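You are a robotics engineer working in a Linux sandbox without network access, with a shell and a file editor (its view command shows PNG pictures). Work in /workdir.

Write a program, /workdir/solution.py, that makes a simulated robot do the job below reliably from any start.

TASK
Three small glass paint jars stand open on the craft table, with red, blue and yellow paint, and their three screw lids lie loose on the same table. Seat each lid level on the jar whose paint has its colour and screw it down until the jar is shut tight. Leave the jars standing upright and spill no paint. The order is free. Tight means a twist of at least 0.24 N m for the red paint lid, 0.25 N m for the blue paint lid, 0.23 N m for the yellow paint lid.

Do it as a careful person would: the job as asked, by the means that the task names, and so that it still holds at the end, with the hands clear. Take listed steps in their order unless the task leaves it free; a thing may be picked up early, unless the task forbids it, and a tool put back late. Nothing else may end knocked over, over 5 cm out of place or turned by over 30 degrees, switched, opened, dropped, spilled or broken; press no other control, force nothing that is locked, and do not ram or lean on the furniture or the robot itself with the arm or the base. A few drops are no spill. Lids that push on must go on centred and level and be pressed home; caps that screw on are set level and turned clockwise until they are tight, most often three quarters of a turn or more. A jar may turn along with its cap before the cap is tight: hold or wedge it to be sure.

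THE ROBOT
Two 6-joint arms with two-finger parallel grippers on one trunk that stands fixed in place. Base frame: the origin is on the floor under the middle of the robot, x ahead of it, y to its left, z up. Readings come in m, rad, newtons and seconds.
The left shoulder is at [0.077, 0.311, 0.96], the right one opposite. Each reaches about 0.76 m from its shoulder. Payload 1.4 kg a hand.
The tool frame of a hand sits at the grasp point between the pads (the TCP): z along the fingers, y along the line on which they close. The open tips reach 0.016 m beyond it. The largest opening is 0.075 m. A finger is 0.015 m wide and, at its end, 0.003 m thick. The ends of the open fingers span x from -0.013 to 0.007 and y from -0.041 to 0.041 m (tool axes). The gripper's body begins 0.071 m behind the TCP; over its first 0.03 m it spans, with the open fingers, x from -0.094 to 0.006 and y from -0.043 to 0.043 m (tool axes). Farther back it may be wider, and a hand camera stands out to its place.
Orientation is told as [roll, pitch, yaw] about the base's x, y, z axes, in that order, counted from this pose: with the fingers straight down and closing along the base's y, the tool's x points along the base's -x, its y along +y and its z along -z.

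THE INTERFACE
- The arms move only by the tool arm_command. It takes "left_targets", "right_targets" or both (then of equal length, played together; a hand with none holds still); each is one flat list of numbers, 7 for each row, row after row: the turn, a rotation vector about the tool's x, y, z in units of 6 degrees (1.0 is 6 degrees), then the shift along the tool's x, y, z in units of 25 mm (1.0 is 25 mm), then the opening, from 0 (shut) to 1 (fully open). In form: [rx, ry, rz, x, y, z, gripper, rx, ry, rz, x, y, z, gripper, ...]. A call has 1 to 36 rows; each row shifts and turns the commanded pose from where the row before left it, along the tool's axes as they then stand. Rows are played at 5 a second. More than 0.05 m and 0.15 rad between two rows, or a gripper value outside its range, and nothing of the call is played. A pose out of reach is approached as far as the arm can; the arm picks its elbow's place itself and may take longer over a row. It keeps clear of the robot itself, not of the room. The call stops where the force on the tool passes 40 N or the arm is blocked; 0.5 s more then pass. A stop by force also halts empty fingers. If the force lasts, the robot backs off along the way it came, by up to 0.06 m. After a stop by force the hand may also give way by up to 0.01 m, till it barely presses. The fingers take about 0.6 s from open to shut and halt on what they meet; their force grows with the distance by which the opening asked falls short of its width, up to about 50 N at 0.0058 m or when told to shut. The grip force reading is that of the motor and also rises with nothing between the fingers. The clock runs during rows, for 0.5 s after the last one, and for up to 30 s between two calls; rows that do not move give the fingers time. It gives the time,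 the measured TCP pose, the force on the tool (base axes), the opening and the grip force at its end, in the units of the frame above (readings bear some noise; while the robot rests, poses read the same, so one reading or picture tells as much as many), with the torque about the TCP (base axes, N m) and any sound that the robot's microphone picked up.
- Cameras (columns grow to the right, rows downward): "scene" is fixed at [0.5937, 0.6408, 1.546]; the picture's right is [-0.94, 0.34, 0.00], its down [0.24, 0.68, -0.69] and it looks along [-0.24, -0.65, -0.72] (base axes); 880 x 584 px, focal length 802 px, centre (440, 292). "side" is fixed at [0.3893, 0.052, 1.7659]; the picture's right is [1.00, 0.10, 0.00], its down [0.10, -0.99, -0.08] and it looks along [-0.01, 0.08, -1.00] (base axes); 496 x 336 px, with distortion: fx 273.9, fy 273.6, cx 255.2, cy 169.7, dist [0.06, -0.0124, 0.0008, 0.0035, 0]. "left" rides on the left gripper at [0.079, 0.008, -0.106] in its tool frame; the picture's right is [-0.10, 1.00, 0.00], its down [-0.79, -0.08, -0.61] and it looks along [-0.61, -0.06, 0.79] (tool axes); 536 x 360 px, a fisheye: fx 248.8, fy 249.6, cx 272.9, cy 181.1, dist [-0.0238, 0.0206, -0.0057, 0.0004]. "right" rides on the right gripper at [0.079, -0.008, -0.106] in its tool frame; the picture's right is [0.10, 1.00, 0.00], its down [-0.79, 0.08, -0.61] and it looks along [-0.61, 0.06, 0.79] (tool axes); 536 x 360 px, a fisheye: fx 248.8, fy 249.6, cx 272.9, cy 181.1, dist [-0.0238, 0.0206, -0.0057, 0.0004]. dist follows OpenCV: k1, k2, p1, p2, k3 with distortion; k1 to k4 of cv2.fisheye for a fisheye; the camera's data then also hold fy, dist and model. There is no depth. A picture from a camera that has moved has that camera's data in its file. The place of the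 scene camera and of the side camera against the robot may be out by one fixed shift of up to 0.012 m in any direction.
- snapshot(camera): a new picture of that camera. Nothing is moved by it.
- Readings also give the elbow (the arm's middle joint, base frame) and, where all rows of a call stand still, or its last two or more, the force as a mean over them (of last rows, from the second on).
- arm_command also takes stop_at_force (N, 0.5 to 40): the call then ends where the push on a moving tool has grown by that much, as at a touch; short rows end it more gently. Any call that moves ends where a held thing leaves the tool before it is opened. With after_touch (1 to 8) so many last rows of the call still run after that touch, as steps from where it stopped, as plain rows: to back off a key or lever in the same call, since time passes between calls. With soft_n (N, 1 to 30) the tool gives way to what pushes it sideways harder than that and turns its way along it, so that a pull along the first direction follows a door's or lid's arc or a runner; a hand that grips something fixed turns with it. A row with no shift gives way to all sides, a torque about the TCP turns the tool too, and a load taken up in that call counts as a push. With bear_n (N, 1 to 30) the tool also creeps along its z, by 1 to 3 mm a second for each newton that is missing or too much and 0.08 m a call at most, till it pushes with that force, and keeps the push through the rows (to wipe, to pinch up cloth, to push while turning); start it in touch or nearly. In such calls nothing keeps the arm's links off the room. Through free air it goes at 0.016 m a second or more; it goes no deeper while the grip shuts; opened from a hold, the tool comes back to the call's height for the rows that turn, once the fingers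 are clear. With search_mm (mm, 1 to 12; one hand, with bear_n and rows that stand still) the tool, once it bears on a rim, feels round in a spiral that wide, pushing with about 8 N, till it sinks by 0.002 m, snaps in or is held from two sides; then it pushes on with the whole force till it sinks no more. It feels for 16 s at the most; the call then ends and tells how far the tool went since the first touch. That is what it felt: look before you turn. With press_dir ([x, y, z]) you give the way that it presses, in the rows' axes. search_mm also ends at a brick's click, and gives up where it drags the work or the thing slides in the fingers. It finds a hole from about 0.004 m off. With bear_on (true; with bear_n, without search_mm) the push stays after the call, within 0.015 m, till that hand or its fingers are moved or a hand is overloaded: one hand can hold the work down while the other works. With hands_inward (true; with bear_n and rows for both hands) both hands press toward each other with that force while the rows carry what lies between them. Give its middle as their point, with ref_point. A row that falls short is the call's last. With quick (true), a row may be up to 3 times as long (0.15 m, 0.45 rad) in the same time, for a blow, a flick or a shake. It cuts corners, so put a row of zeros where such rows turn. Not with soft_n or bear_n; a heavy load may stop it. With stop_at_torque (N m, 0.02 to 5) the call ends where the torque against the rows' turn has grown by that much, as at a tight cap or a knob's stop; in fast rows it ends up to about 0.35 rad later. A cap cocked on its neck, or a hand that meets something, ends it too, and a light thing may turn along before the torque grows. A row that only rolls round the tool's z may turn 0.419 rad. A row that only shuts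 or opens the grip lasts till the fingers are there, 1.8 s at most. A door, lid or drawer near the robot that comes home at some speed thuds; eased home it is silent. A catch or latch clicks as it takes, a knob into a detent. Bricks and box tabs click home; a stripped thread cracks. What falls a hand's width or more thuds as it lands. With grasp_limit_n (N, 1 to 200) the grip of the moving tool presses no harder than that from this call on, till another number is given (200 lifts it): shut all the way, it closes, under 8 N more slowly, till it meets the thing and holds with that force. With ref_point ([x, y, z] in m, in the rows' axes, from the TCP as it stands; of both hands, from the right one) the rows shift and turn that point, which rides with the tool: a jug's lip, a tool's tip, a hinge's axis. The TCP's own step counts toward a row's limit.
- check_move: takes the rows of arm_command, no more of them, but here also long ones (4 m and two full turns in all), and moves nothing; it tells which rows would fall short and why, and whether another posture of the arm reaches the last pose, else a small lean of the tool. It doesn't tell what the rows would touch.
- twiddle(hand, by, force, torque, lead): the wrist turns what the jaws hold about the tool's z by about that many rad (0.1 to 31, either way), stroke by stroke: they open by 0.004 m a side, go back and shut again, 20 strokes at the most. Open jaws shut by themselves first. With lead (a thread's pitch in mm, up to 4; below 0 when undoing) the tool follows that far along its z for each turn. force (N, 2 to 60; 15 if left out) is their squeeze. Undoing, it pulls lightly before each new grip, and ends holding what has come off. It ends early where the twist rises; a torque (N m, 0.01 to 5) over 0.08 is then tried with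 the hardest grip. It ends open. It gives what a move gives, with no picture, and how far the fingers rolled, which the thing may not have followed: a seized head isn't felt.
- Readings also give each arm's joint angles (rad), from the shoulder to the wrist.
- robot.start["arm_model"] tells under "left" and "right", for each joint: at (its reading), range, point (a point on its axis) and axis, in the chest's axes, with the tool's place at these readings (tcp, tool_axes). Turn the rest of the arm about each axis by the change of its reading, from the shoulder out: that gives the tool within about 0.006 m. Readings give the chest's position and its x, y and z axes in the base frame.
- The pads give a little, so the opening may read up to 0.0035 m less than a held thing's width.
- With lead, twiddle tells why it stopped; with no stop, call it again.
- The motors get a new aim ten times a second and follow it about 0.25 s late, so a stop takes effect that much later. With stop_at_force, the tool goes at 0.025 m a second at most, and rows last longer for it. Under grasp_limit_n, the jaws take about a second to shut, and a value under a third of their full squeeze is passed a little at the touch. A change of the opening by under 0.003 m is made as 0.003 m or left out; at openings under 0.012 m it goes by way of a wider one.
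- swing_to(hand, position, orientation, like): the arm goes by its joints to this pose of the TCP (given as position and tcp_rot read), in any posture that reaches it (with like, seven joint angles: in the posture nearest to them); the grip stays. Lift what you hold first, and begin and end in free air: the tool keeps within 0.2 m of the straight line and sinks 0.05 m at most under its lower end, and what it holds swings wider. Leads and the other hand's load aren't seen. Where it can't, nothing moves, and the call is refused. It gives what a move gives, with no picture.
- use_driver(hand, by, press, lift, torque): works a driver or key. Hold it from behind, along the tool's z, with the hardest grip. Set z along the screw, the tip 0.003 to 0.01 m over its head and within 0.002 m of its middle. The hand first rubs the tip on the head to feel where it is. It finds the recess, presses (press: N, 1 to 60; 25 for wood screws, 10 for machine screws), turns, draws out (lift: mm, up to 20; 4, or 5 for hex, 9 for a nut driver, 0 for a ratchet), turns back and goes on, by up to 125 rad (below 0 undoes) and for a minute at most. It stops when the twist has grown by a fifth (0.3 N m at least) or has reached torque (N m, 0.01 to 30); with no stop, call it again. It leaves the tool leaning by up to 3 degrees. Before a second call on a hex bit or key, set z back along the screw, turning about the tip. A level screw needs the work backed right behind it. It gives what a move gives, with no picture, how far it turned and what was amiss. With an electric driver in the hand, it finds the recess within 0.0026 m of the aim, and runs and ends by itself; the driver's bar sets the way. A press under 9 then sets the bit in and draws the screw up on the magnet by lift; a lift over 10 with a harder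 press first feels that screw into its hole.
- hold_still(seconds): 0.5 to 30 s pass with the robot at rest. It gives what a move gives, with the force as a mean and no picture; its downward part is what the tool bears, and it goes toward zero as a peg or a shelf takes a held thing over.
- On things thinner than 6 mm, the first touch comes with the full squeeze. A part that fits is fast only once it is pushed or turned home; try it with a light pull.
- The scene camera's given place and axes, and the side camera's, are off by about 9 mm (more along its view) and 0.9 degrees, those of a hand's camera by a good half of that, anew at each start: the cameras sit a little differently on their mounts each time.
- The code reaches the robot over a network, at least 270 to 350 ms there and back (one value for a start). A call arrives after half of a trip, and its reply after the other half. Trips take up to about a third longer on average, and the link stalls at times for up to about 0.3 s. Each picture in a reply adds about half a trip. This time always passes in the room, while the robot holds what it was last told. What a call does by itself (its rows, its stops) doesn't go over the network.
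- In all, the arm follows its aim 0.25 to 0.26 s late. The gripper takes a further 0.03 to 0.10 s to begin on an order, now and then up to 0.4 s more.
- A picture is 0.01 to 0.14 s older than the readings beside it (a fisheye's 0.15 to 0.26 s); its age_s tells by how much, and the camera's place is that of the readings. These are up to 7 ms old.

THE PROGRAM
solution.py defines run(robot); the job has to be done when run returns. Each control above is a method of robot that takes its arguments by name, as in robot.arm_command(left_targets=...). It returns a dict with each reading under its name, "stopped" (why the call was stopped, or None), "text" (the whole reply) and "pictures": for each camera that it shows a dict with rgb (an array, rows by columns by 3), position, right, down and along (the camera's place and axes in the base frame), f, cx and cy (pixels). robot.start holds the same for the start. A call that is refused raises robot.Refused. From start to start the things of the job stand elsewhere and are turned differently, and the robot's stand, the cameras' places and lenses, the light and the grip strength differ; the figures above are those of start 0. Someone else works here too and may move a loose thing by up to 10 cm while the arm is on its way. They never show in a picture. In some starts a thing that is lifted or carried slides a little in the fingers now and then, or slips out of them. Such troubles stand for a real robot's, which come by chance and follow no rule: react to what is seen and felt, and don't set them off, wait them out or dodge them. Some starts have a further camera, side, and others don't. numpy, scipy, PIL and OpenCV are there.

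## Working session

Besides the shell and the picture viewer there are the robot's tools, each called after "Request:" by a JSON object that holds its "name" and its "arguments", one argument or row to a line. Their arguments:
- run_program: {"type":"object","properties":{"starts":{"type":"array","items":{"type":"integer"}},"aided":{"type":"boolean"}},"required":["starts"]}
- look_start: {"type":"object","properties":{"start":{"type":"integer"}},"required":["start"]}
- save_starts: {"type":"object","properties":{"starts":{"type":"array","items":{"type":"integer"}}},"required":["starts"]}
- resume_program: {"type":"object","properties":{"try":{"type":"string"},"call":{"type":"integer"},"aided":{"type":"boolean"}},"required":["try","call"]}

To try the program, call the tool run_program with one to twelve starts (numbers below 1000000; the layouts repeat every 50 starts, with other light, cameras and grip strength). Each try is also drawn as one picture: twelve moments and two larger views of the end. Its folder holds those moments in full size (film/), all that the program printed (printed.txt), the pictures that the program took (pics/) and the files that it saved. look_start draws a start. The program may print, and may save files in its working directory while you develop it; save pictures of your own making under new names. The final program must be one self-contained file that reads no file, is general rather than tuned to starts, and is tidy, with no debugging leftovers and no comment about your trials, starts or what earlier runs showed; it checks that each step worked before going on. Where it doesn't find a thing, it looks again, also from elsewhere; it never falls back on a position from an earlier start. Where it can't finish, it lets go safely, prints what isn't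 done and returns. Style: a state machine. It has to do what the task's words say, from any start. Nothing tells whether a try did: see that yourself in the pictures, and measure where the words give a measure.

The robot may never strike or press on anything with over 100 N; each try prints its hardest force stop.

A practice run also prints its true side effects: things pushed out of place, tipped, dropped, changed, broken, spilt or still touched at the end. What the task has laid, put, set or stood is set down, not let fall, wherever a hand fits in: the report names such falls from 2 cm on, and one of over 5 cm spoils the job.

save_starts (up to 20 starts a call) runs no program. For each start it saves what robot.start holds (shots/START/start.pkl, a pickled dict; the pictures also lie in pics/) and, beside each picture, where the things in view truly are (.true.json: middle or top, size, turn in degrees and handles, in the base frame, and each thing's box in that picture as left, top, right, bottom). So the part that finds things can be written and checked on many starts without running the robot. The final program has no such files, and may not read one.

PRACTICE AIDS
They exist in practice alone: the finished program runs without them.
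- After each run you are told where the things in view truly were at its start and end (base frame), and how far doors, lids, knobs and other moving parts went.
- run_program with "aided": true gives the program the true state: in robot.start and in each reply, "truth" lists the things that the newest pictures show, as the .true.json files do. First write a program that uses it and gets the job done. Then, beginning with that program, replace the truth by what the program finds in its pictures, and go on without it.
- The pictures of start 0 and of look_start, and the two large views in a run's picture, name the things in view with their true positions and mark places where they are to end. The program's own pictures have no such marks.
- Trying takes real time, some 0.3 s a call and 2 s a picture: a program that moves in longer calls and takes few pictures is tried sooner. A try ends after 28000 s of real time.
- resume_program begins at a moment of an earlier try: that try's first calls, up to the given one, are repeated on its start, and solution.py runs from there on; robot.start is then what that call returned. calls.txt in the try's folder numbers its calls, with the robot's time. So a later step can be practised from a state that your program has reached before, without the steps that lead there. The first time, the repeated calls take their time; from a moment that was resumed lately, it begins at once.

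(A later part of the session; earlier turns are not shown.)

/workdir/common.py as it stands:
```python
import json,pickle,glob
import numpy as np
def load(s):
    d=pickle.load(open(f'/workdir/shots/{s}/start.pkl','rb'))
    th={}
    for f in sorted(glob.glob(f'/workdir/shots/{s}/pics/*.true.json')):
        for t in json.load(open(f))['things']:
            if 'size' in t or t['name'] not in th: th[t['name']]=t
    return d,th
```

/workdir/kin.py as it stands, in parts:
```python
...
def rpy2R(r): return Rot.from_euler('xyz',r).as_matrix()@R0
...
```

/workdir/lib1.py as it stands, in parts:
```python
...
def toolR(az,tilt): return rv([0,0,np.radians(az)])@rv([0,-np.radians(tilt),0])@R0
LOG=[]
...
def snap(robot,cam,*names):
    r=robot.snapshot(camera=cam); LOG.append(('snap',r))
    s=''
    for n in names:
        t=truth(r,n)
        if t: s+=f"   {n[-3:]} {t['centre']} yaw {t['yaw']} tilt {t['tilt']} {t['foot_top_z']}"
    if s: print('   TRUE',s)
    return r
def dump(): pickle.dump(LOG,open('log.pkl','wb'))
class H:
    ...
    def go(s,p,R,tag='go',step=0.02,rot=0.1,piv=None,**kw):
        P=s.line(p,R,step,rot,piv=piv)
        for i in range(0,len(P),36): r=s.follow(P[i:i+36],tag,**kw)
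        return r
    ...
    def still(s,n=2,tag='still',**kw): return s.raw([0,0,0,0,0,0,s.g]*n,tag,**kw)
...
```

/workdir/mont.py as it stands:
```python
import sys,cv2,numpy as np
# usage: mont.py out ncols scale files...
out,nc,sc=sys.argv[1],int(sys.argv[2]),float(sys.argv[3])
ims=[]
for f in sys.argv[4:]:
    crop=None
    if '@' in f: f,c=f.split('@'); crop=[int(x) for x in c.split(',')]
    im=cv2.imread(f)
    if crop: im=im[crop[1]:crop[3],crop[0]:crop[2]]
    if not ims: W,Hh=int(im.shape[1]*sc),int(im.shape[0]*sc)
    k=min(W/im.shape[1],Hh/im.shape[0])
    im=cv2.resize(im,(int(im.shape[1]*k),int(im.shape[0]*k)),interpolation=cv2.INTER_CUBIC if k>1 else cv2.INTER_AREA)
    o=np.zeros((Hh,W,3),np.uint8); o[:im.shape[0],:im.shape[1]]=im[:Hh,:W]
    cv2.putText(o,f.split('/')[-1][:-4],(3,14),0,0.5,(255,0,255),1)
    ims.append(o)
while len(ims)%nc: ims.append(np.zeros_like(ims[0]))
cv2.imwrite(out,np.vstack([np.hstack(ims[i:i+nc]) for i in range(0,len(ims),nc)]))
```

Request:
{"name": "resume_program", "arguments": {
  "try": "011_start0",
  "call": 43,
  "aided": true
}}

```text
start 0: the program crashed; ended at 126 s after 33 calls; force stops 0; side effects: paint yellow is still touched; picture: runs/012_start0/film.png
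truly, at the start (base frame, m): red paint jar middle [0.559, 0.23, 0.794], turned -33.0 degrees; blue paint jar middle [0.539, -0.087, 0.794], turned -106.0 degrees; yellow paint jar middle [0.403, -0.156, 0.794], turned -85.0 degrees; blue paint lid middle [0.46, 0.02, 0.767], turned -90.0 degrees; yellow paint lid middle [0.51, -0.21, 0.767], turned -90.0 degrees; red paint lid middle [0.47, 0.17, 0.767], turned -90.0 degrees
truly, at the end (base frame, m): red paint jar middle [0.559, 0.23, 0.794], turned -33.0 degrees; blue paint jar middle [0.539, -0.087, 0.794], turned -106.0 degrees; yellow paint jar middle [0.38, -0.18, 0.796], turned -89.0 degrees; yellow paint lid middle [0.377, -0.179, 0.826], turned -3.0 degrees; blue paint lid middle [0.46, 0.02, 0.767], turned -90.0 degrees; red paint lid middle [0.47, 0.17, 0.767], turned -90.0 degrees; small paper ring middle [0.741, -0.067, 0.781], its own corners [[0.747, -0.095, 0.762], [0.734, -0.093, 0.76], [0.739, -0.039, 0.76], [0.752, -0.04, 0.762]], 34% lying open; paper beak middle [0.635, -0.465, 0.761], its own corners [[0.624, -0.451, 0.761], [0.631, -0.482, 0.761], [0.646, -0.479, 0.761], [0.639, -0.448, 0.761]], 100% lying open; glue bottle middle [0.786, -0.199, 0.772], turned -107.0 degrees; pencil middle [0.779, -0.288, 0.764], turned 128.0 degrees; large paper ring middle [0.794, -0.07, 0.786], its own corners [[0.799, -0.099, 0.762], [0.786, -0.098, 0.76], [0.792, -0.041, 0.76], [0.806, -0.043, 0.762]], 33% lying open; orange paper sheet middle [0.8, -0.067, 0.76], its own corners [[0.688, 0.071, 0.76], [0.637, -0.132, 0.76], [0.912, -0.206, 0.76], [0.961, 0.001, 0.76]], 100% lying open; clear cap middle [0.812, -0.244, 0.766], turned -110.0 degrees; glue nozzle middle [0.827, -0.212, 0.772], turned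 -107.0 degrees
truly, parts that move: stapler top turns from -9 (shut) to -140 (open) degrees: -8.9 at the start, -8.9 to -8.9 on the way, -8.9 at the end
0.0538 gf=0.0 F=[-4.  -0.6 -0.3] T=[ 0.   -0.04 -0.04] 
        left F [-0.8, 0.8, 1.6] T [0.03, 0.06, 0.05] rpy [ -4.2 -82.4 -33.5] [0.3755, -0.1748, 0.7775]
turn     t=104.3 r p=[ 0.3808 -0.1833  0.8344] rpy=[  0.6  10.2 -62.4] w=0.0427 gf=50.0 F=[ 4.8  0.  -0.3] T=[-0.02 -0.02  0.1 ] 
        left F [0.0, 1.1, 2.0] T [-0.05, 0.06, -0.04] rpy [ -2.5 -82.4 -35.3] [0.3755, -0.1749, 0.7775]
   TRUE    lid [0.38, -0.18, 0.825] yaw 76.0 tilt 2 [0.817, 0.834]   jar [0.381, -0.18, 0.795] yaw -84.0 tilt 2 [0.759, 0.83]
back     t=109.1 r p=[ 0.3816 -0.1815  0.8346] rpy=[  0.2   9.8 -12.9] w=0.0538 gf=0.0 F=[-6.1 -3.   0.9] T=[ 0.05 -0.04 -0.09] 
        left F [-0.3, 1.1, 1.4] T [-0.01, 0.06, -0.01] rpy [ -2.5 -82.5 -35.2] [0.3756, -0.1749, 0.7775]
turn     t=113.7 r p=[ 0.3797 -0.1824  0.8326] rpy=[  0.3  10.  -62.3] w=0.0427 gf=49.4 F=[-0.7  1.7 -2.2] T=[-0.01 -0.03  0.06] 
        left F [-1.6, 0.1, 1.6] T [0.07, 0.09, -0.01] rpy [ -5.3 -82.6 -32.5] [0.3755, -0.1751, 0.7781]
   TRUE    lid [0.381, -0.18, 0.825] yaw 27.0 tilt 2 [0.817, 0.834]   jar [0.382, -0.18, 0.795] yaw -84.0 tilt 2 [0.76, 0.83]
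back     t=118.2 r p=[ 0.383  -0.1811  0.8349] rpy=[  0.1   9.5 -12.9] w=0.0538 gf=0.1 F=[-4.1 -1.5  0.2] T=[ 0.08 -0.02 -0.04] 
        left F [-0.6, 0.6, 1.0] T [0.01, 0.07, -0.01] rpy [ -4.6 -82.4 -33.2] [0.3756, -0.1751, 0.7777]
turn     t=122.8 r p=[ 0.3719 -0.1893  0.8336] rpy=[  0.8   8.5 -52.2] w=0.0425 gf=49.1 F=[ 2.1 -2.3 -0.1] T=[ 0.25 -0.3   1.7 ] 
        left F [1.6, 3.1, 1.6] T [-0.17, 0.36, -1.47] rpy [ -6.6 -82.6 -35.2] [0.3689, -0.1836, 0.7786]
   TRUE    lid [0.371, -0.187, 0.825] yaw -7.0 tilt 6 [0.815, 0.836]   jar [0.373, -0.188, 0.796] yaw -92.0 tilt 6 [0.759, 0.833]
Traceback (most recent call last):
  File "solution.py", line 92, in run
    r=h.follow(arc(a,A,z),'back'); oth(r)
  File "solution.py", line 63, in follow
    r=s.take(s.rb.arm_command(**{s.h+'_targets':[float(x) for x in rows]},**kw),tag)
             ~~~~~~~~~~~~~~~~^^^^^^^^^^^^^^^^^^^^^^^^^^^^^^^^^^^^^^^^^^^^^^^^^^
Refused: row 1 steps farther than a row can; nothing moved
```

```bash
cd /workdir && cat runs/012_start0/printed.txt | head -40; ls runs/012_start0/pics runs/012_start0/film
```

```text
back     t=70.1 r p=[ 0.3806 -0.1838  0.8327] rpy=[ -1.   10.4 -13.3] w=0.0506 gf=0.0 F=[-4.8 -1.   0.4] T=[ 0.06 -0.01 -0.07] 
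        left F [-1.2, 2.0, 1.1] T [-0.02, 0.01, 0.0] rpy [ -1.1 -82.4 -36.5] [0.3744, -0.174, 0.7774]
turn     t=74.9 r p=[ 0.3791 -0.184   0.8329] rpy=[ -0.5   9.8 -62.7] w=0.0425 gf=50.4 F=[ 5.3  1.7 -3.3] T=[ 0.05 -0.01  0.11] 
        left F [-1.5, 1.6, 1.2] T [-0.02, -0.02, -0.05] rpy [ -2.2 -83.  -35.9] [0.3746, -0.1759, 0.7799]
   TRUE    lid [0.379, -0.182, 0.83] yaw -138.0 tilt 2 [0.821, 0.838]   jar [0.38, -0.181, 0.797] yaw -84.0 tilt 2 [0.762, 0.832]
back     t=80.5 r p=[ 0.3819 -0.1828  0.8375] rpy=[  0.   10.2 -13.3] w=0.0535 gf=0.1 F=[-7.6 -1.7  0.6] T=[-0.02 -0.01 -0.06] 
        left F [-1.2, 0.9, 1.5] T [-0.03, -0.01, 0.05] rpy [  0.1 -82.4 -38.1] [0.3745, -0.1751, 0.7775]
turn     t=85.2 r p=[ 0.3799 -0.1842  0.8351] rpy=[  0.1   9.9 -62.5] w=0.0427 gf=50.0 F=[ 3.8  0.9 -1.7] T=[-0.04 -0.12  0.11] 
        left F [-1.3, 1.2, 0.8] T [0.01, 0.17, -0.02] rpy [ -2.4 -82.4 -35.5] [0.3749, -0.175, 0.7775]
   TRUE    lid [0.379, -0.181, 0.827] yaw 173.0 tilt 2 [0.818, 0.835]   jar [0.38, -0.18, 0.795] yaw -84.0 tilt 2 [0.759, 0.83]
back     t=89.8 r p=[ 0.3809 -0.1813  0.8356] rpy=[  0.   10.2 -12.8] w=0.0535 gf=0.1 F=[-1.6 -1.   0.8] T=[ 0.03  0.05 -0.08] 
        left F [-1.5, 1.5, 1.9] T [-0.03, 0.01, 0.01] rpy [ -2.4 -82.4 -35.4] [0.3748, -0.175, 0.7776]
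turn     t=94.5 r p=[ 0.3803 -0.182   0.8333] rpy=[  0.1  10.2 -62.4] w=0.0427 gf=50.6 F=[ 4.8  1.5 -1.6] T=[ 0.11 -0.07  0.13] 
        left F [-0.7, 1.2, 1.4] T [-0.06, 0.07, -0.07] rpy [ -5.  -82.5 -32.7] [0.3757, -0.1747, 0.7781]
   TRUE    lid [0.381, -0.18, 0.827] yaw 124.0 tilt 2 [0.818, 0.835]   jar [0.382, -0.18, 0.795] yaw -84.0 tilt 2 [0.76, 0.83]
back     t=99.7 r p=[ 0.3831 -0.1814  0.8375] rpy=[ -0.1   9.8 -13.4] w=0.0538 gf=0.0 F=[-4.  -0.6 -0.3] T=[ 0.   -0.04 -0.04] 
        left F [-0.8, 0.8, 1.6] T [0.03, 0.06, 0.05] rpy [ -4.2 -82.4 -33.5] [0.3755, -0.1748, 0.7775]
turn     t=104.3 r p=[ 0.3808 -0.1833  0.8344] rpy=[  0.6  10.2 -62.4] w=0.0427 gf=50.0 F=[ 4.8  0.  -0.3] T=[-0.02 -0.02  0.1 ] 
        left F [0.0, 1.1, 2.0] T [-0.05, 0.06, -0.04] rpy [ -2.5 -82.4 -35.3] [0.3755, -0.1749, 0.7775]
   TRUE    lid [0.38, -0.18, 0.825] yaw 76.0 tilt 2 [0.817, 0.834]   jar [0.381, -0.18, 0.795] yaw -84.0 tilt 2 [0.759, 0.83]
back     t=109.1 r p=[ 0.3816 -0.1815  0.8346] rpy=[  0.2   9.8 -12.9] w=0.0538 gf=0.0 F=[-6.1 -3.   0.9] T=[ 0.05 -0.04 -0.09] 
        left F [-0.3, 1.1, 1.4] T [-0.01, 0.06, -0.01] rpy [ -2.5 -82.5 -35.2] [0.3756, -0.1749, 0.7775]
turn     t=113.7 r p=[ 0.3797 -0.1824  0.8326] rpy=[  0.3  10.  -62.3] w=0.0427 gf=49.4 F=[-0.7  1.7 -2.2] T=[-0.01 -0.03  0.06] 
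        left F [-1.6, 0.1, 1.6] T [0.07, 0.09, -0.01] rpy [ -5.3 -82.6 -32.5] [0.3755, -0.1751, 0.7781]
   TRUE    lid [0.381, -0.18, 0.825] yaw 27.0 tilt 2 [0.817, 0.834]   jar [0.382, -0.18, 0.795] yaw -84.0 tilt 2 [0.76, 0.83]
back     t=118.2 r p=[ 0.383  -0.1811  0.8349] rpy=[  0.1   9.5 -12.9] w=0.0538 gf=0.1 F=[-4.1 -1.5  0.2] T=[ 0.08 -0.02 -0.04] 
        left F [-0.6, 0.6, 1.0] T [0.01, 0.07, -0.01] rpy [ -4.6 -82.4 -33.2] [0.3756, -0.1751, 0.7777]
turn     t=122.8 r p=[ 0.3719 -0.1893  0.8336] rpy=[  0.8   8.5 -52.2] w=0.0425 gf=49.1 F=[ 2.1 -2.3 -0.1] T=[ 0.25 -0.3   1.7 ] 
        left F [1.6, 3.1, 1.6] T [-0.17, 0.36, -1.47] rpy [ -6.6 -82.6 -35.2] [0.3689, -0.1836, 0.7786]
   TRUE    lid [0.371, -0.187, 0.825] yaw -7.0 tilt 6 [0.815, 0.836]   jar [0.373, -0.188, 0.796] yaw -92.0 tilt 6 [0.759, 0.833]
Traceback (most recent call last):
  File "solution.py", line 92, in run
    r=h.follow(arc(a,A,z),'back'); oth(r)
  File "solution.py", line 63, in follow
    r=s.take(s.rb.arm_command(**{s.h+'_targets':[float(x) for x in rows]},**kw),tag)
             ~~~~~~~~~~~~~~~~^^^^^^^^^^^^^^^^^^^^^^^^^^^^^^^^^^^^^^^^^^^^^^^^^^
runs/012_start0/film:
00_0s.png
01_11s.png
02_22s.png
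03_35s.png
04_51s.png
05_62s.png
06_75s.png
07_82s.png
08_95s.png
09_109s.png
10_123s.png
11_126s.png

runs/012_start0/pics:
055_right.json
055_right.png
060_right.json
060_right.png
061_scene.json
061_scene.png
067_right.json
067_right.png
073_right.json
073_right.png
080_right.json
080_right.png
086_right.json
086_right.png
093_right.json
093_right.png
094_scene.json
094_scene.png
```

```bash
cd /workdir && python3 mont.py v/a.png 3 1 $(for s in 1 2 3 4 5 6 7 8 9; do echo shots/$s/pics/000_right.png; done) && P=runs/011_start0/pics && python3 mont.py v/b.png 3 3 $P/008_right.png@180,60,360,240 $P/013_right.png@180,20,360,200 $P/023_right.png@180,30,360,210 $P/040_left.png@180,0,360,180 $P/053_right.png@340,120,520,300 $P/029_right.png@180,40,360,220; cat shots/1/pics/000_right.json; python3 -c "
import json;d=json.load(open('shots/1/pics/000_right.true.json'));print(d.keys());print(d['things'][:3])"
```

```text
{"position": [0.2497, -0.2248, 1.0905], "right": [-0.0977, 0.9952, 0.006], "down": [0.7867, 0.0736, 0.613], "along": [0.6096, 0.0646, -0.7901], "f": 248.8, "cx": 272.9, "cy": 181.1, "fy": 249.6, "dist": [-0.0238, 0.0206, -0.0057, 0.0004], "model": "fisheye", "age_s": 0.187}dict_keys(['time_s', 'things'])
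[{'name': 'red paint jar', 'centre': [0.494, 0.091, 0.794], 'size': [0.052, 0.052, 0.068], 'yaw': -89.0, 'tilt': 0, 'foot_top_z': [0.76, 0.828], 'box': [407, 178, 442, 218]}, {'name': 'blue paint jar', 'centre': [0.469, -0.138, 0.794], 'size': [0.052, 0.052, 0.068], 'yaw': -14.0, 'tilt': 0, 'foot_top_z': [0.76, 0.828], 'box': [298, 149, 332, 199]}, {'name': 'yellow paint jar', 'centre': [0.383, -0.226, 0.794], 'size': [0.052, 0.052, 0.068], 'yaw': -4.0, 'tilt': 0, 'foot_top_z': [0.76, 0.828], 'box': [243, 89, 283, 137]}]
```

View /workdir/v/a.png

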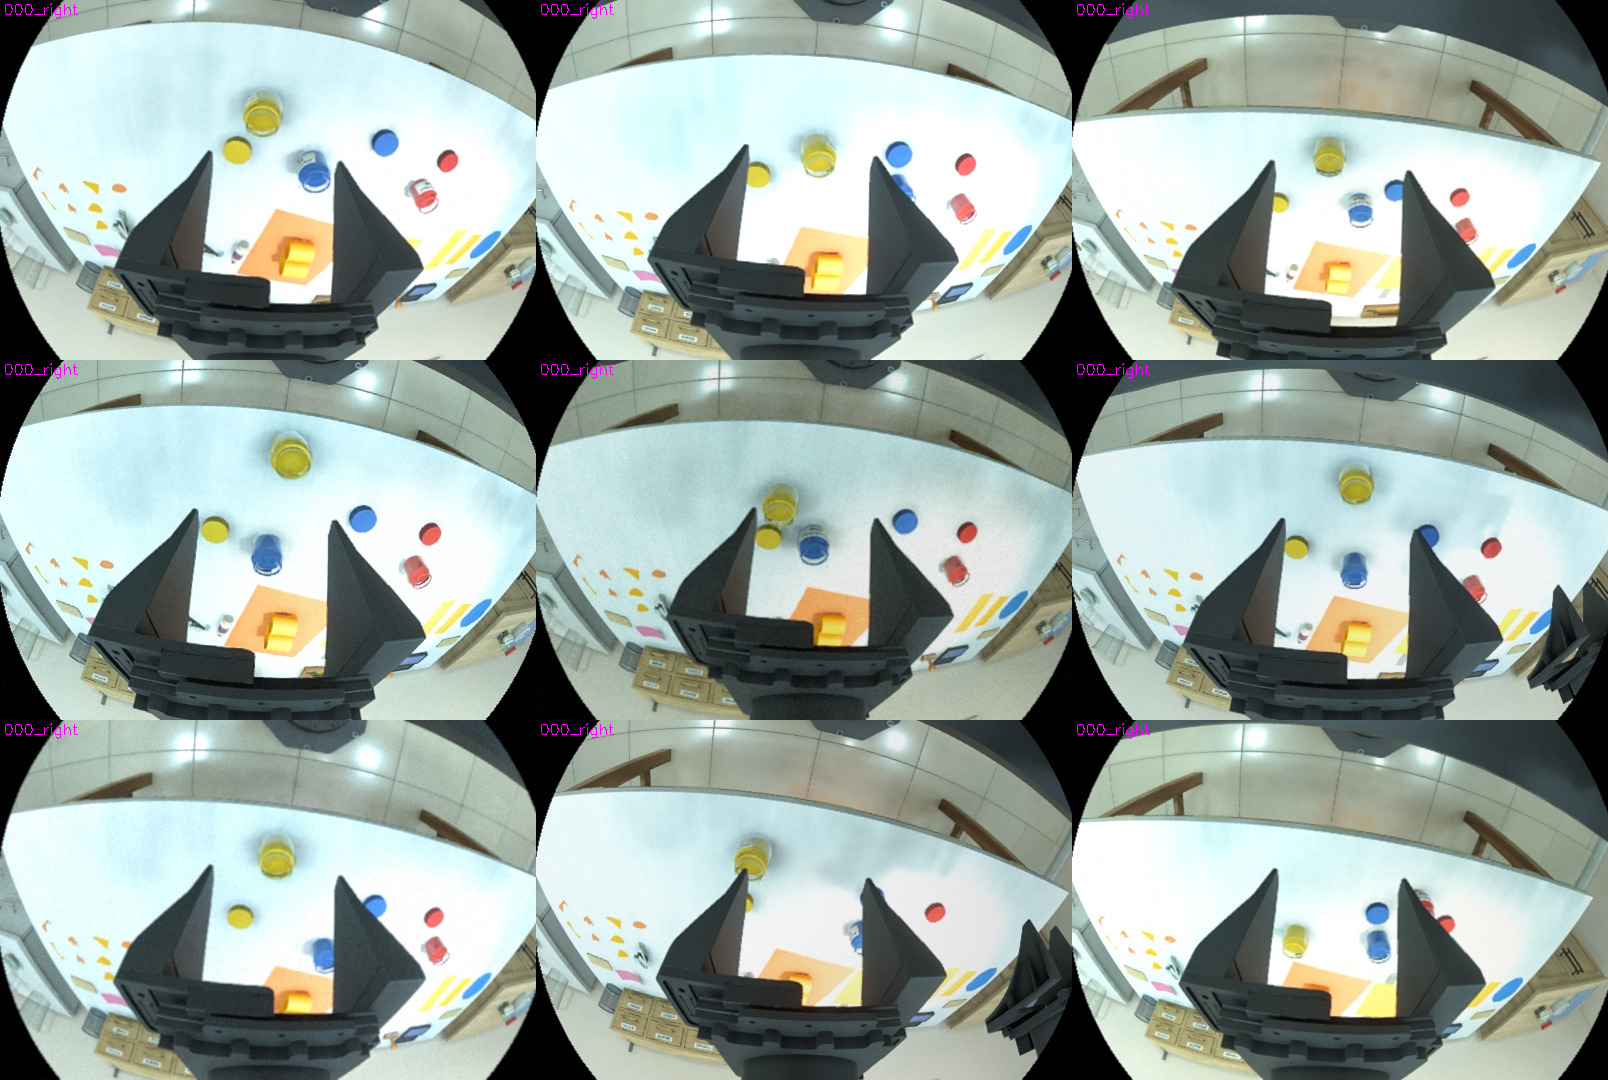

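View /workdir/v/b.png

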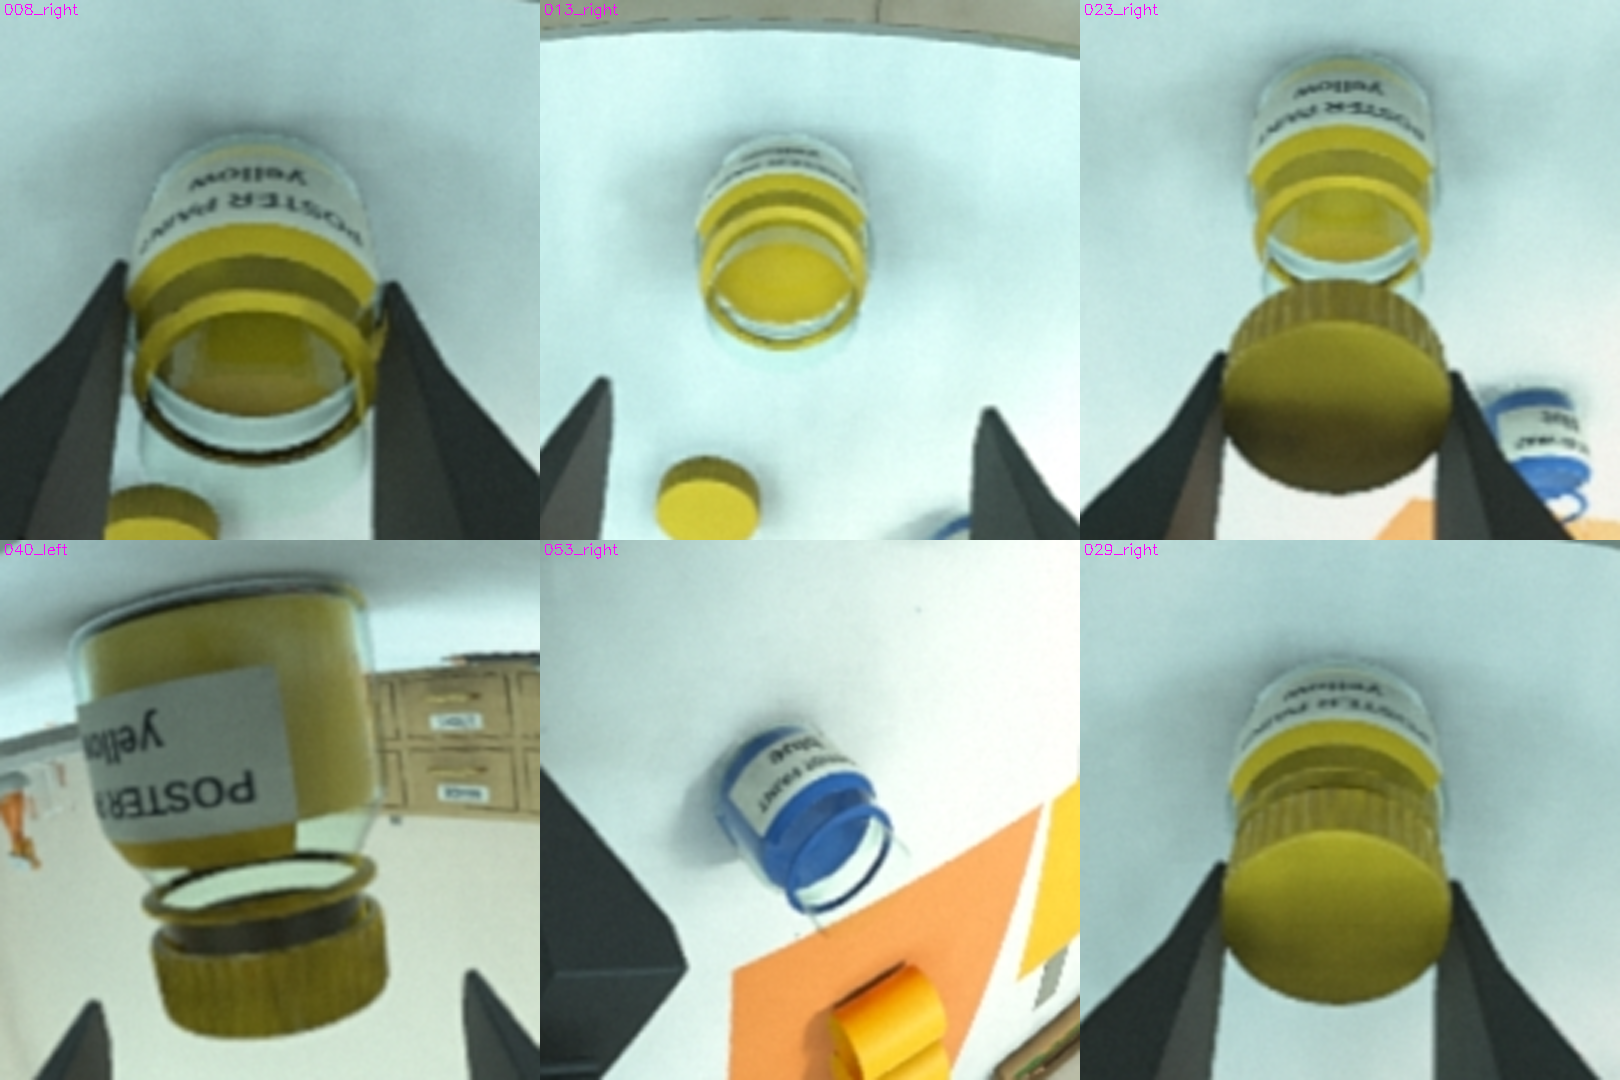

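```bash
cd /workdir && cat > c1.py <<'EOF'
import json,numpy as np,cv2
from common import *
import matplotlib
EOF
python3 c1.py 2>&1 | tail -1; cat > c1.py <<'EOF'
import json,numpy as np,cv2
from common import *
from kin import rpy2R
np.set_printoptions(precision=3,suppress=True,linewidth=170)
for s in range(0,40,3):
    d,th=load(s); P=d['pictures']['right']; im=P['rgb'].astype(float)
    mx,mn=im.max(2),im.min(2); m=(mn>140)&(mx<250)&(mx-mn<0.25*mx); w=np.median(im[m]/im[m].mean(1,keepdims=True),0)
    R=rpy2R(d['right_tcp_rot']); out=f"{s} w {w} cam {R.T@(np.array(P['position'])-d['right_position'])} al {R.T@P['along']} f {P['f']} {P['cx']} {P['cy']}"
    print(out); out='    '
    for t in json.load(open(f'shots/{s}/pics/000_right.true.json'))['things']:
        if t['name'].endswith('paint lid') or t['name'].endswith('paint jar'):
            l,tp,r,b=t['box']; p=im[tp:b+1,l:r+1].reshape(-1,3)/w; c=p.max(1)-p.min(1); k=c>0.75*c.max()
            out+=f"{t['name'][0]}{t['name'][-3]} {np.median(p[k],0).round()} "
    print(out)
EOF
python3 c1.py
```

```text
ModuleNotFoundError: No module named 'matplotlib'
0 w [0.95  1.055 1.004] cam [ 0.079 -0.008 -0.106] al [-0.609  0.061  0.791] f 248.8 272.9 181.1
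    rj [225.  89.  82.] bj [ 67. 109. 172.] yj [169. 152.  51.] bl [ 75. 125. 200.] yl [214. 187.  60.] rl [242.  93.  87.] 
3 w [0.99  1.052 0.956] cam [ 0.08  -0.008 -0.106] al [-0.608  0.059  0.791] f 248.8 272.9 181.1
    rj [251. 109. 106.] bj [ 80. 126. 208.] yj [186. 168.  62.] bl [ 89. 145. 242.] yl [234. 209.  75.] rl [256. 112. 113.] 
6 w [0.943 1.041 1.027] cam [ 0.079 -0.008 -0.106] al [-0.609  0.059  0.791] f 248.8 272.9 181.1
    rj [224.  94.  87.] bj [ 70. 108. 166.] yj [176. 154.  40.] rl [206.  84.  82.] bl [ 55.  93. 158.] yl [206. 178.  58.] 
9 w [0.976 1.054 0.966] cam [ 0.08  -0.007 -0.106] al [-0.609  0.06   0.791] f 248.8 272.9 181.1Traceback (most recent call last):
  File "/workdir/c1.py", line 12, in <module>
    l,tp,r,b=t['box']; p=im[tp:b+1,l:r+1].reshape(-1,3)/w; c=p.max(1)-p.min(1); k=c>0.75*c.max()
             ~^^^^^^^
KeyError: 'box'
```

```bash
cd /workdir && cat > vis0.py <<'EOF'
import numpy as np, cv2, json
from scipy.spatial.transform import Rotation as Rot
from scipy.special import expit
np.set_printoptions(precision=4,suppress=True,linewidth=170)
def rv(v): return Rot.from_rotvec(v).as_matrix()
def lg(R): return Rot.from_matrix(R).as_rotvec()
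HUE={'red':(0,16),'yellow':(52,13),'blue':(215,22)}
def loadpic(f):
    P=json.load(open(f[:-4]+'.json')); P['rgb']=cv2.imread(f)[:,:,::-1]; return P
_R={}
class View:
    def __init__(s,P):
        s.f=np.array([P['f'],P['fy']]); s.c=np.array([P['cx'],P['cy']]); s.k=np.array(P['dist'])
        u,_,v=np.linalg.svd(np.array([P['right'],P['down'],P['along']]).T); s.R=u@v; s.p=np.array(P['position'],float)
        s.rgb=P['rgb']; im=P['rgb'].astype(np.float32); s.h,s.w=im.shape[:2]
        mx,mn=im.max(2),im.min(2); m=(mn>0.6*np.percentile(mn,90))&(mx<250)&(mx-mn<0.25*mx)
        w=np.median(im[m]/im[m].mean(1,keepdims=True),0); im=im/w; s.white=np.percentile(im.mean(2),80)
        hsv=cv2.cvtColor((im/s.white).astype(np.float32),cv2.COLOR_RGB2HSV); s.hue,s.sat,s.val=hsv[...,0],hsv[...,1],hsv[...,2]
        s.dark=cv2.dilate(cv2.erode(((s.val<0.4)&(s.sat<0.35)).astype(np.uint8),np.ones((3,3))),np.ones((7,7)))>0
        key=(s.h,s.w,*s.f,*s.c,*s.k)
        if key not in _R:
            g=(np.stack(np.meshgrid(np.arange(s.w),np.arange(s.h)),-1)+OFF-s.c)/s.f; td=np.linalg.norm(g,axis=2)+1e-9
            t=np.linspace(0,1.7,500); th=np.interp(td,s.bend(t),t)
            _R[key]=np.dstack([g*(np.sin(th)/td)[...,None],np.cos(th)])
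        s.rays=_R[key]
    def bend(s,t): return t*(1+t**2*(s.k[0]+t**2*(s.k[1]+t**2*(s.k[2]+t**2*s.k[3]))))
    def pix(s,X):
        X=np.asarray(X); r=np.hypot(X[...,0],X[...,1])+1e-12
        return s.c-OFF+s.f*X[...,:2]*(s.bend(np.arctan2(r,X[...,2]))/r)[...,None]
    def project(s,X): return s.pix((np.asarray(X)-s.p)@s.R)
    def colour(s,c):
        h,w=HUE[c]; near=np.abs((s.hue-h+180)%360-180)
        return np.where(near<w+(0.6-s.sat).clip(0)*60,s.sat,0),(near>=w+8)&(s.sat>0.35)
OFF=0.0
G=dict(rp=0.0237,z0=0.004,z1=0.042,la=0.018,lb=0.040,lc=0.047,half=1.05,zr=0.0555,R=0.0205,t=0.0012,rl=0.022,hl=0.015,rb=0.026)
def ell(u,v,r,dz):
    b=r*np.maximum(np.abs(dz),0.03); k=np.sqrt((u/r)**2+(v/b)**2)+1e-9
    return (k-1)*k/(np.sqrt((u/r**2)**2+(v/b**2)**2)+1e-9)
def render(o,d,kind,yaw=0,G=G,blur=0.0026):
    """o: camera in the thing's frame, d: rays in the thing's frame"""
    dx,dy,dz=d.T; s=np.hypot(dx,dy)+1e-6
    u=(o[1]*dx-o[0]*dy)/s; v=o[2]*s-dz*(o[0]*dx+o[1]*dy)/s
    sg=blur*np.linalg.norm(o-[0,0,0.03 if kind=='jar' else 0])
    def cyl(r,a,b): return expit(-ell(u,v-np.clip(v,a*s,b*s),r,dz)/sg)
    if kind=='lid': return cyl(G['rl'],-G['hl']/2,G['hl']/2)
    a=cyl(G['rp'],G['z0'],G['z1']); rb=G['rb']
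    sn=np.clip(u/rb,-1,1); cs=np.sqrt(1-sn**2); ph=np.arcsin(sn); inside=expit((rb-np.abs(u))/sg); az=np.arctan2(dy,dx)
    for side in (1,-1):
        ang=az+ph if side==1 else az+np.pi-ph
        on=inside*expit((G['half']-np.abs((ang-yaw+np.pi)%(2*np.pi)-np.pi))*rb*(cs+0.3)/sg)
        h=v+side*dz*rb*cs; A,B,C=(expit((h-G[z]*s)/sg) for z in ('la','lb','lc'))
        if side==1: a=a+(1-a)*on*(B-C)*G.get('far',0)
        else: a=a*(1-on*(A-C))+on*(B-C)
    e=ell(u,v-G['zr']*s,G['R'],dz); ring=expit((G['t']-e)/sg)-expit((-G['t']-e)/sg)
    return a+(1-a)*ring
def patch(V,c,X,rad):
    Xc=(X-V.p)@V.R; D=np.linalg.norm(Xc); m=V.rays@(Xc/D)>np.cos(rad/D)
    sat,other=V.colour(c); m&=~V.dark&~other; a=sat[m]
    ref=np.percentile(a[a>0.3],70) if (a>0.3).sum()>10 else 0.6
    return m,np.clip((a/ref-0.12)/0.68,0,1)
def lm(fun,x,steps,n=12,delta=0.25):
    x=np.array(x,float)
    for _ in range(n):
        r=fun(x); J=np.stack([(fun(x+np.eye(len(x))[i]*steps[i])-r) for i in range(len(x))],1)
        w=1/np.maximum(1,np.abs(r)/delta); H=J.T@(J*w[:,None]); dx=-np.linalg.solve(H+1e-4*np.trace(H)/len(x)*np.eye(len(x))+1e-12*np.eye(len(x)),J.T@(w*r))
        x+=dx*steps
        if np.abs(dx).max()<0.2: break
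    return x,fun(x)
def fit(V,c,kind,X,yaw=0,G=G):
    """X: origin of the thing (lid: middle, jar: foot)"""
    mid=np.array([0,0,0.033 if kind=='jar' else 0]); X=np.array(X,float)
    for blur in (0.012,0.005,0.0026):
        m,a=patch(V,c,X+mid,0.05 if kind=='jar' else 0.034); d=V.rays[m]@V.R.T
        if len(a)<50: return X,yaw,1,m,a
        if kind=='jar':
            ys=np.arange(12)*np.pi/6; yaw=ys[np.argmin([np.abs(render(V.p-X,d,kind,y,G,blur)-a).sum() for y in ys])] if blur>0.004 else yaw
        los=(X+mid-V.p)/np.linalg.norm(X+mid-V.p); X0=X.copy(); k=(3e3 if blur>0.01 else 1e2)
        x,r=lm(lambda x:np.r_[render(V.p-x[:3],d,kind,x[3],G,blur)-a,(x[:3]-X0)@los*k],np.r_[X,yaw],np.array([1e-4,1e-4,1e-4,0.01])); X,yaw=x[:3],x[3]
    return X,yaw,np.abs(r).sum()/max(a.sum(),1),m,a
def show(V,m,a,b):
    ys,xs=np.nonzero(m); sl=(slice(ys.min(),ys.max()+1),slice(xs.min(),xs.max()+1))
    o=np.full((V.h,V.w,3),128,np.uint8); o[m]=(np.stack([b,a,a],1)*255).clip(0,255)
    return cv2.resize(np.hstack([V.rgb[sl][:,:,::-1],o[sl]]),(480,240),interpolation=cv2.INTER_CUBIC)
def sheet(ims,n,f):
    ims=list(ims)+[np.zeros_like(ims[0])]*(-len(ims)%n)
    cv2.imwrite(f,np.vstack([np.hstack(ims[i:i+n]) for i in range(0,len(ims),n)]))
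EOF
cat > c2.py <<'EOF'
from vis0 import *
import time
P='runs/011_start0/pics/'
L=[('013_right','yellow','jar',[0.378,-0.18,0.76]),('013_right','blue','jar',[0.539,-0.087,0.76]),('013_right','yellow','lid',[0.51,-0.21,0.7675]),
('020_right','blue','jar',[0.539,-0.087,0.76]),('020_right','red','jar',[0.559,0.23,0.76]),('020_right','blue','lid',[0.46,0.02,0.7675]),('053_right','blue','jar',[0.539,-0.087,0.76]),('047_right','blue','jar',[0.539,-0.087,0.76]),
('008_right','yellow','jar',[0.376,-0.178,0.77]),('040_left','blue','jar',[0.539,-0.087,0.76]),('023_right','yellow','jar',[0.378,-0.18,0.76]),('000_right','yellow','jar',[0.403,-0.156,0.76])]
ims=[]
for f,c,k,X in L:
    V=View(loadpic(P+f+'.png')); t=time.time(); Y,yaw,e,m,a=fit(V,c,k,X); print(f,c,k,(Y-X)*1e3,np.degrees(yaw).round(),round(e,3),round(time.time()-t,2))
    ims.append(show(V,m,a,render(V.p-Y,V.rays[m]@V.R.T,k,yaw)))
sheet(ims,3,'v/a.png')
EOF
python3 c2.py
```

```text
013_right yellow jar [  4.2694  -7.8645 -12.8964] 187.0 0.142 0.33
013_right blue jar [  5.1786   5.3678 -21.3872] 181.0 0.285 0.08
013_right yellow lid [ 13.7541  -2.5339 -16.7054] 0.0 0.053 0.02
020_right blue jar [  0.356   -1.2384 -20.5643] 176.0 0.259 0.23
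020_right red jar [ -54.1411 -109.1317   65.6088] 321.0 0.452 0.08
020_right blue lid [ -9.875   -2.3639 -19.914 ] 0.0 0.073 0.02
053_right blue jar [ 118.6363   48.2556 -106.1076] 337.0 0.493 0.19
047_right blue jar [ -7.6349   7.9767 -25.7873] 200.0 0.249 0.17
008_right yellow jar [  6.1749  -5.9881 -10.9981] 187.0 0.255 0.52
040_left blue jar [11.8558 -6.8773 -7.8358] 174.0 0.451 0.26
023_right yellow jar [  8.781   -8.4352 -14.2651] 185.0 0.46 0.41
000_right yellow jar [ 22.6507  -8.7482 -33.8688] 170.0 0.241 0.14
```

View /workdir/v/a.png

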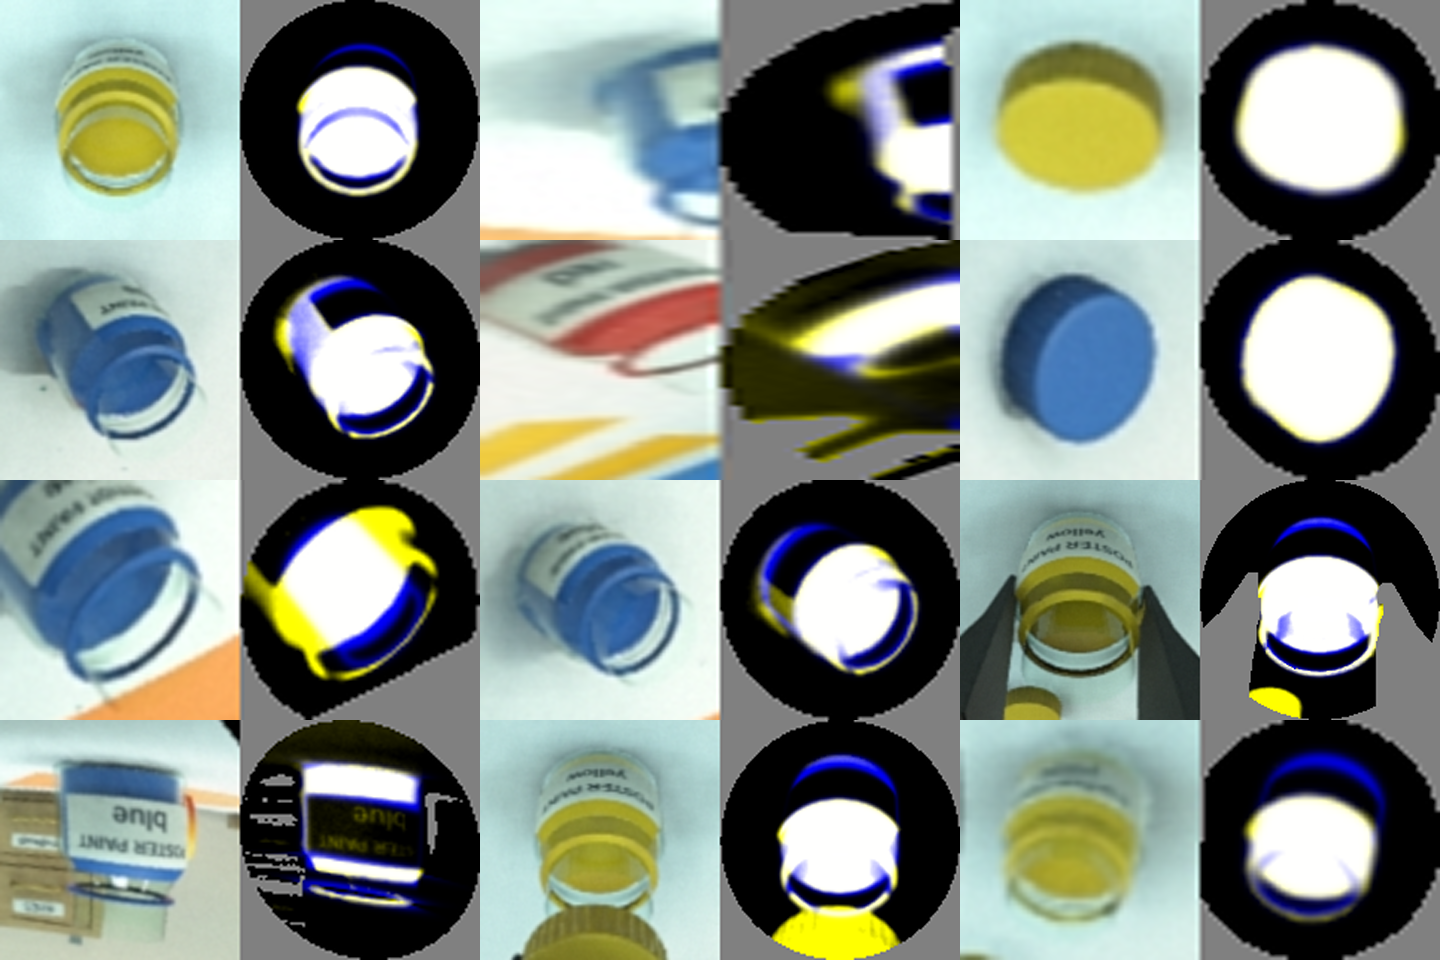

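```bash
cd /workdir && python3 -c "
import pickle,json
L=pickle.load(open('runs/011_start0/log.pkl','rb'))
r=[r for t,r in L if t=='snap'][1]
for t in r['truth']: print(str(t)[:230])
print()
for t in json.load(open('shots/4/pics/000_right.true.json'))['things']: print(str(t)[:200])
"
```

```text
{'name': 'red paint jar', 'centre': [0.559, 0.23, 0.794], 'size': [0.052, 0.052, 0.068], 'yaw': -33.0, 'tilt': 0, 'foot_top_z': [0.76, 0.828]}
{'name': 'blue paint jar', 'centre': [0.539, -0.087, 0.794], 'size': [0.052, 0.052, 0.068], 'yaw': -106.0, 'tilt': 0, 'foot_top_z': [0.76, 0.828]}
{'name': 'yellow paint jar', 'centre': [0.378, -0.18, 0.794], 'size': [0.052, 0.052, 0.068], 'yaw': -85.0, 'tilt': 0, 'foot_top_z': [0.76, 0.828]}
{'name': 'yellow paint lid', 'centre': [0.51, -0.21, 0.767], 'size': [0.044, 0.044, 0.015], 'yaw': -90.0, 'tilt': 0, 'foot_top_z': [0.76, 0.775]}
{'name': 'blue paint lid', 'centre': [0.46, 0.02, 0.767], 'size': [0.044, 0.044, 0.015], 'yaw': -90.0, 'tilt': 0, 'foot_top_z': [0.76, 0.775]}
{'name': 'red paint lid', 'centre': [0.47, 0.17, 0.767], 'size': [0.044, 0.044, 0.015], 'yaw': -90.0, 'tilt': 0, 'foot_top_z': [0.76, 0.775]}
{'name': 'small paper ring', 'centre': [0.741, -0.067, 0.781], 'corners': [[0.767, -0.042, 0.782], [0.721, -0.037, 0.785], [0.715, -0.091, 0.785], [0.762, -0.096, 0.782]], 'top_z': 0.806, 'own_corners': [[0.747, -0.095, 0.762], [0
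{'name': 'paper beak', 'centre': [0.635, -0.465, 0.761], 'corners': [[0.642, -0.485, 0.762], [0.633, -0.444, 0.761], [0.628, -0.445, 0.761], [0.636, -0.486, 0.762]], 'top_z': 0.762, 'own_corners': [[0.624, -0.451, 0.761], [0.631, 
{'name': 'glue bottle', 'centre': [0.786, -0.199, 0.772], 'size': [0.024, 0.024, 0.077], 'yaw': -107.0, 'tilt': 90, 'foot_top_z': [0.76, 0.784]}
{'name': 'pencil', 'centre': [0.779, -0.288, 0.764], 'size': [0.008, 0.007, 0.118], 'yaw': 128.0, 'tilt': 90, 'foot_top_z': [0.76, 0.767]}
{'name': 'large paper ring', 'centre': [0.794, -0.07, 0.786], 'corners': [[0.826, -0.045, 0.788], [0.768, -0.039, 0.791], [0.761, -0.095, 0.791], [0.82, -0.101, 0.788]], 'top_z': 0.818, 'own_corners': [[0.799, -0.099, 0.762], [0.7

{'name': 'red paint jar', 'centre': [0.498, 0.172, 0.794], 'size': [0.052, 0.052, 0.068], 'yaw': 124.0, 'tilt': 0, 'foot_top_z': [0.76, 0.828], 'box': [400, 193, 435, 236]}
{'name': 'blue paint jar', 'centre': [0.484, -0.123, 0.794], 'size': [0.052, 0.052, 0.068], 'yaw': 47.0, 'tilt': 0, 'foot_top_z': [0.76, 0.828], 'box': [251, 175, 285, 221]}
{'name': 'yellow paint jar', 'centre': [0.319, -0.113, 0.794], 'size': [0.052, 0.052, 0.068], 'yaw': 55.0, 'tilt': 0, 'foot_top_z': [0.76, 0.828], 'box': [269, 71, 314, 123]}
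{'name': 'yellow paint lid', 'centre': [0.46, -0.21, 0.767], 'size': [0.044, 0.044, 0.015], 'yaw': -90.0, 'tilt': 0, 'foot_top_z': [0.76, 0.775], 'box': [201, 155, 230, 184]}
{'name': 'blue paint lid', 'centre': [0.41, 0.02, 0.767], 'size': [0.044, 0.044, 0.015], 'yaw': -90.0, 'tilt': 0, 'foot_top_z': [0.76, 0.775], 'box': [348, 145, 377, 174]}
{'name': 'red paint lid', 'centre': [0.42, 0.17, 0.767], 'size': [0.044, 0.044, 0.015], 'yaw': -90.0, 'tilt': 0, 'foot_top_z': [0.76, 0.775], 'box': [418, 162, 442, 186]}
{'name': 'small paper ring', 'centre': [0.691, -0.067, 0.781], 'corners': [[0.717, -0.042, 0.782], [0.671, -0.037, 0.785], [0.665, -0.091, 0.785], [0.712, -0.096, 0.782]], 'top_z': 0.806, 'own_corners
```

```bash
cd /workdir && cat > e10.py <<'EOF'
def run(robot):
    Hs={n:H(robot,n) for n in ('right','left')}
    Hs['left'].go([0.25,0.42,1.02],toolR(0,0),'',step=0.04); Hs['right'].go([0.25,-0.42,1.02],toolR(0,0),'',step=0.04)
    for n,s in (('right',-1),('left',1)):
        h=Hs[n]; h.g=0.3
        for x,y,z,az,t in [(0.30,0.10,1.0,0,0),(0.36,0.2,0.97,-25,0),(0.40,0.18,0.92,0,5),(0.40,0.18,0.865,0,5),(0.40,0.18,0.865,0,23),(0.42,0.05,0.90,-20,5),(0.50,0.15,0.90,-10,20),(0.50,0.0,0.92,-30,25),
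                           (0.45,0.10,0.92,-70,0),(0.38,0.15,0.90,0,-10),(0.38,0.15,0.90,38,-10),(0.38,0.15,0.90,63,-10),(0.33,0.1,0.95,0,25),(0.35,-0.10,0.98,-38,45),(0.37,-0.13,0.92,-38,65),(0.37,-0.13,0.88,-38,80)]:
            h.go([x,s*y,z],toolR(s*az,t),'',step=0.03); h.still(1,''); r=snap(robot,n)
        h.go([0.37,-s*0.13,1.0],toolR(-s*38,60),'',step=0.03); h.go([0.25,s*0.42,1.02],toolR(0,0),'',step=0.04)
    LOG.insert(0,('start',robot.start)); dump()
EOF
cat lib1.py e10.py > solution.py
```

```text
(no output)
```

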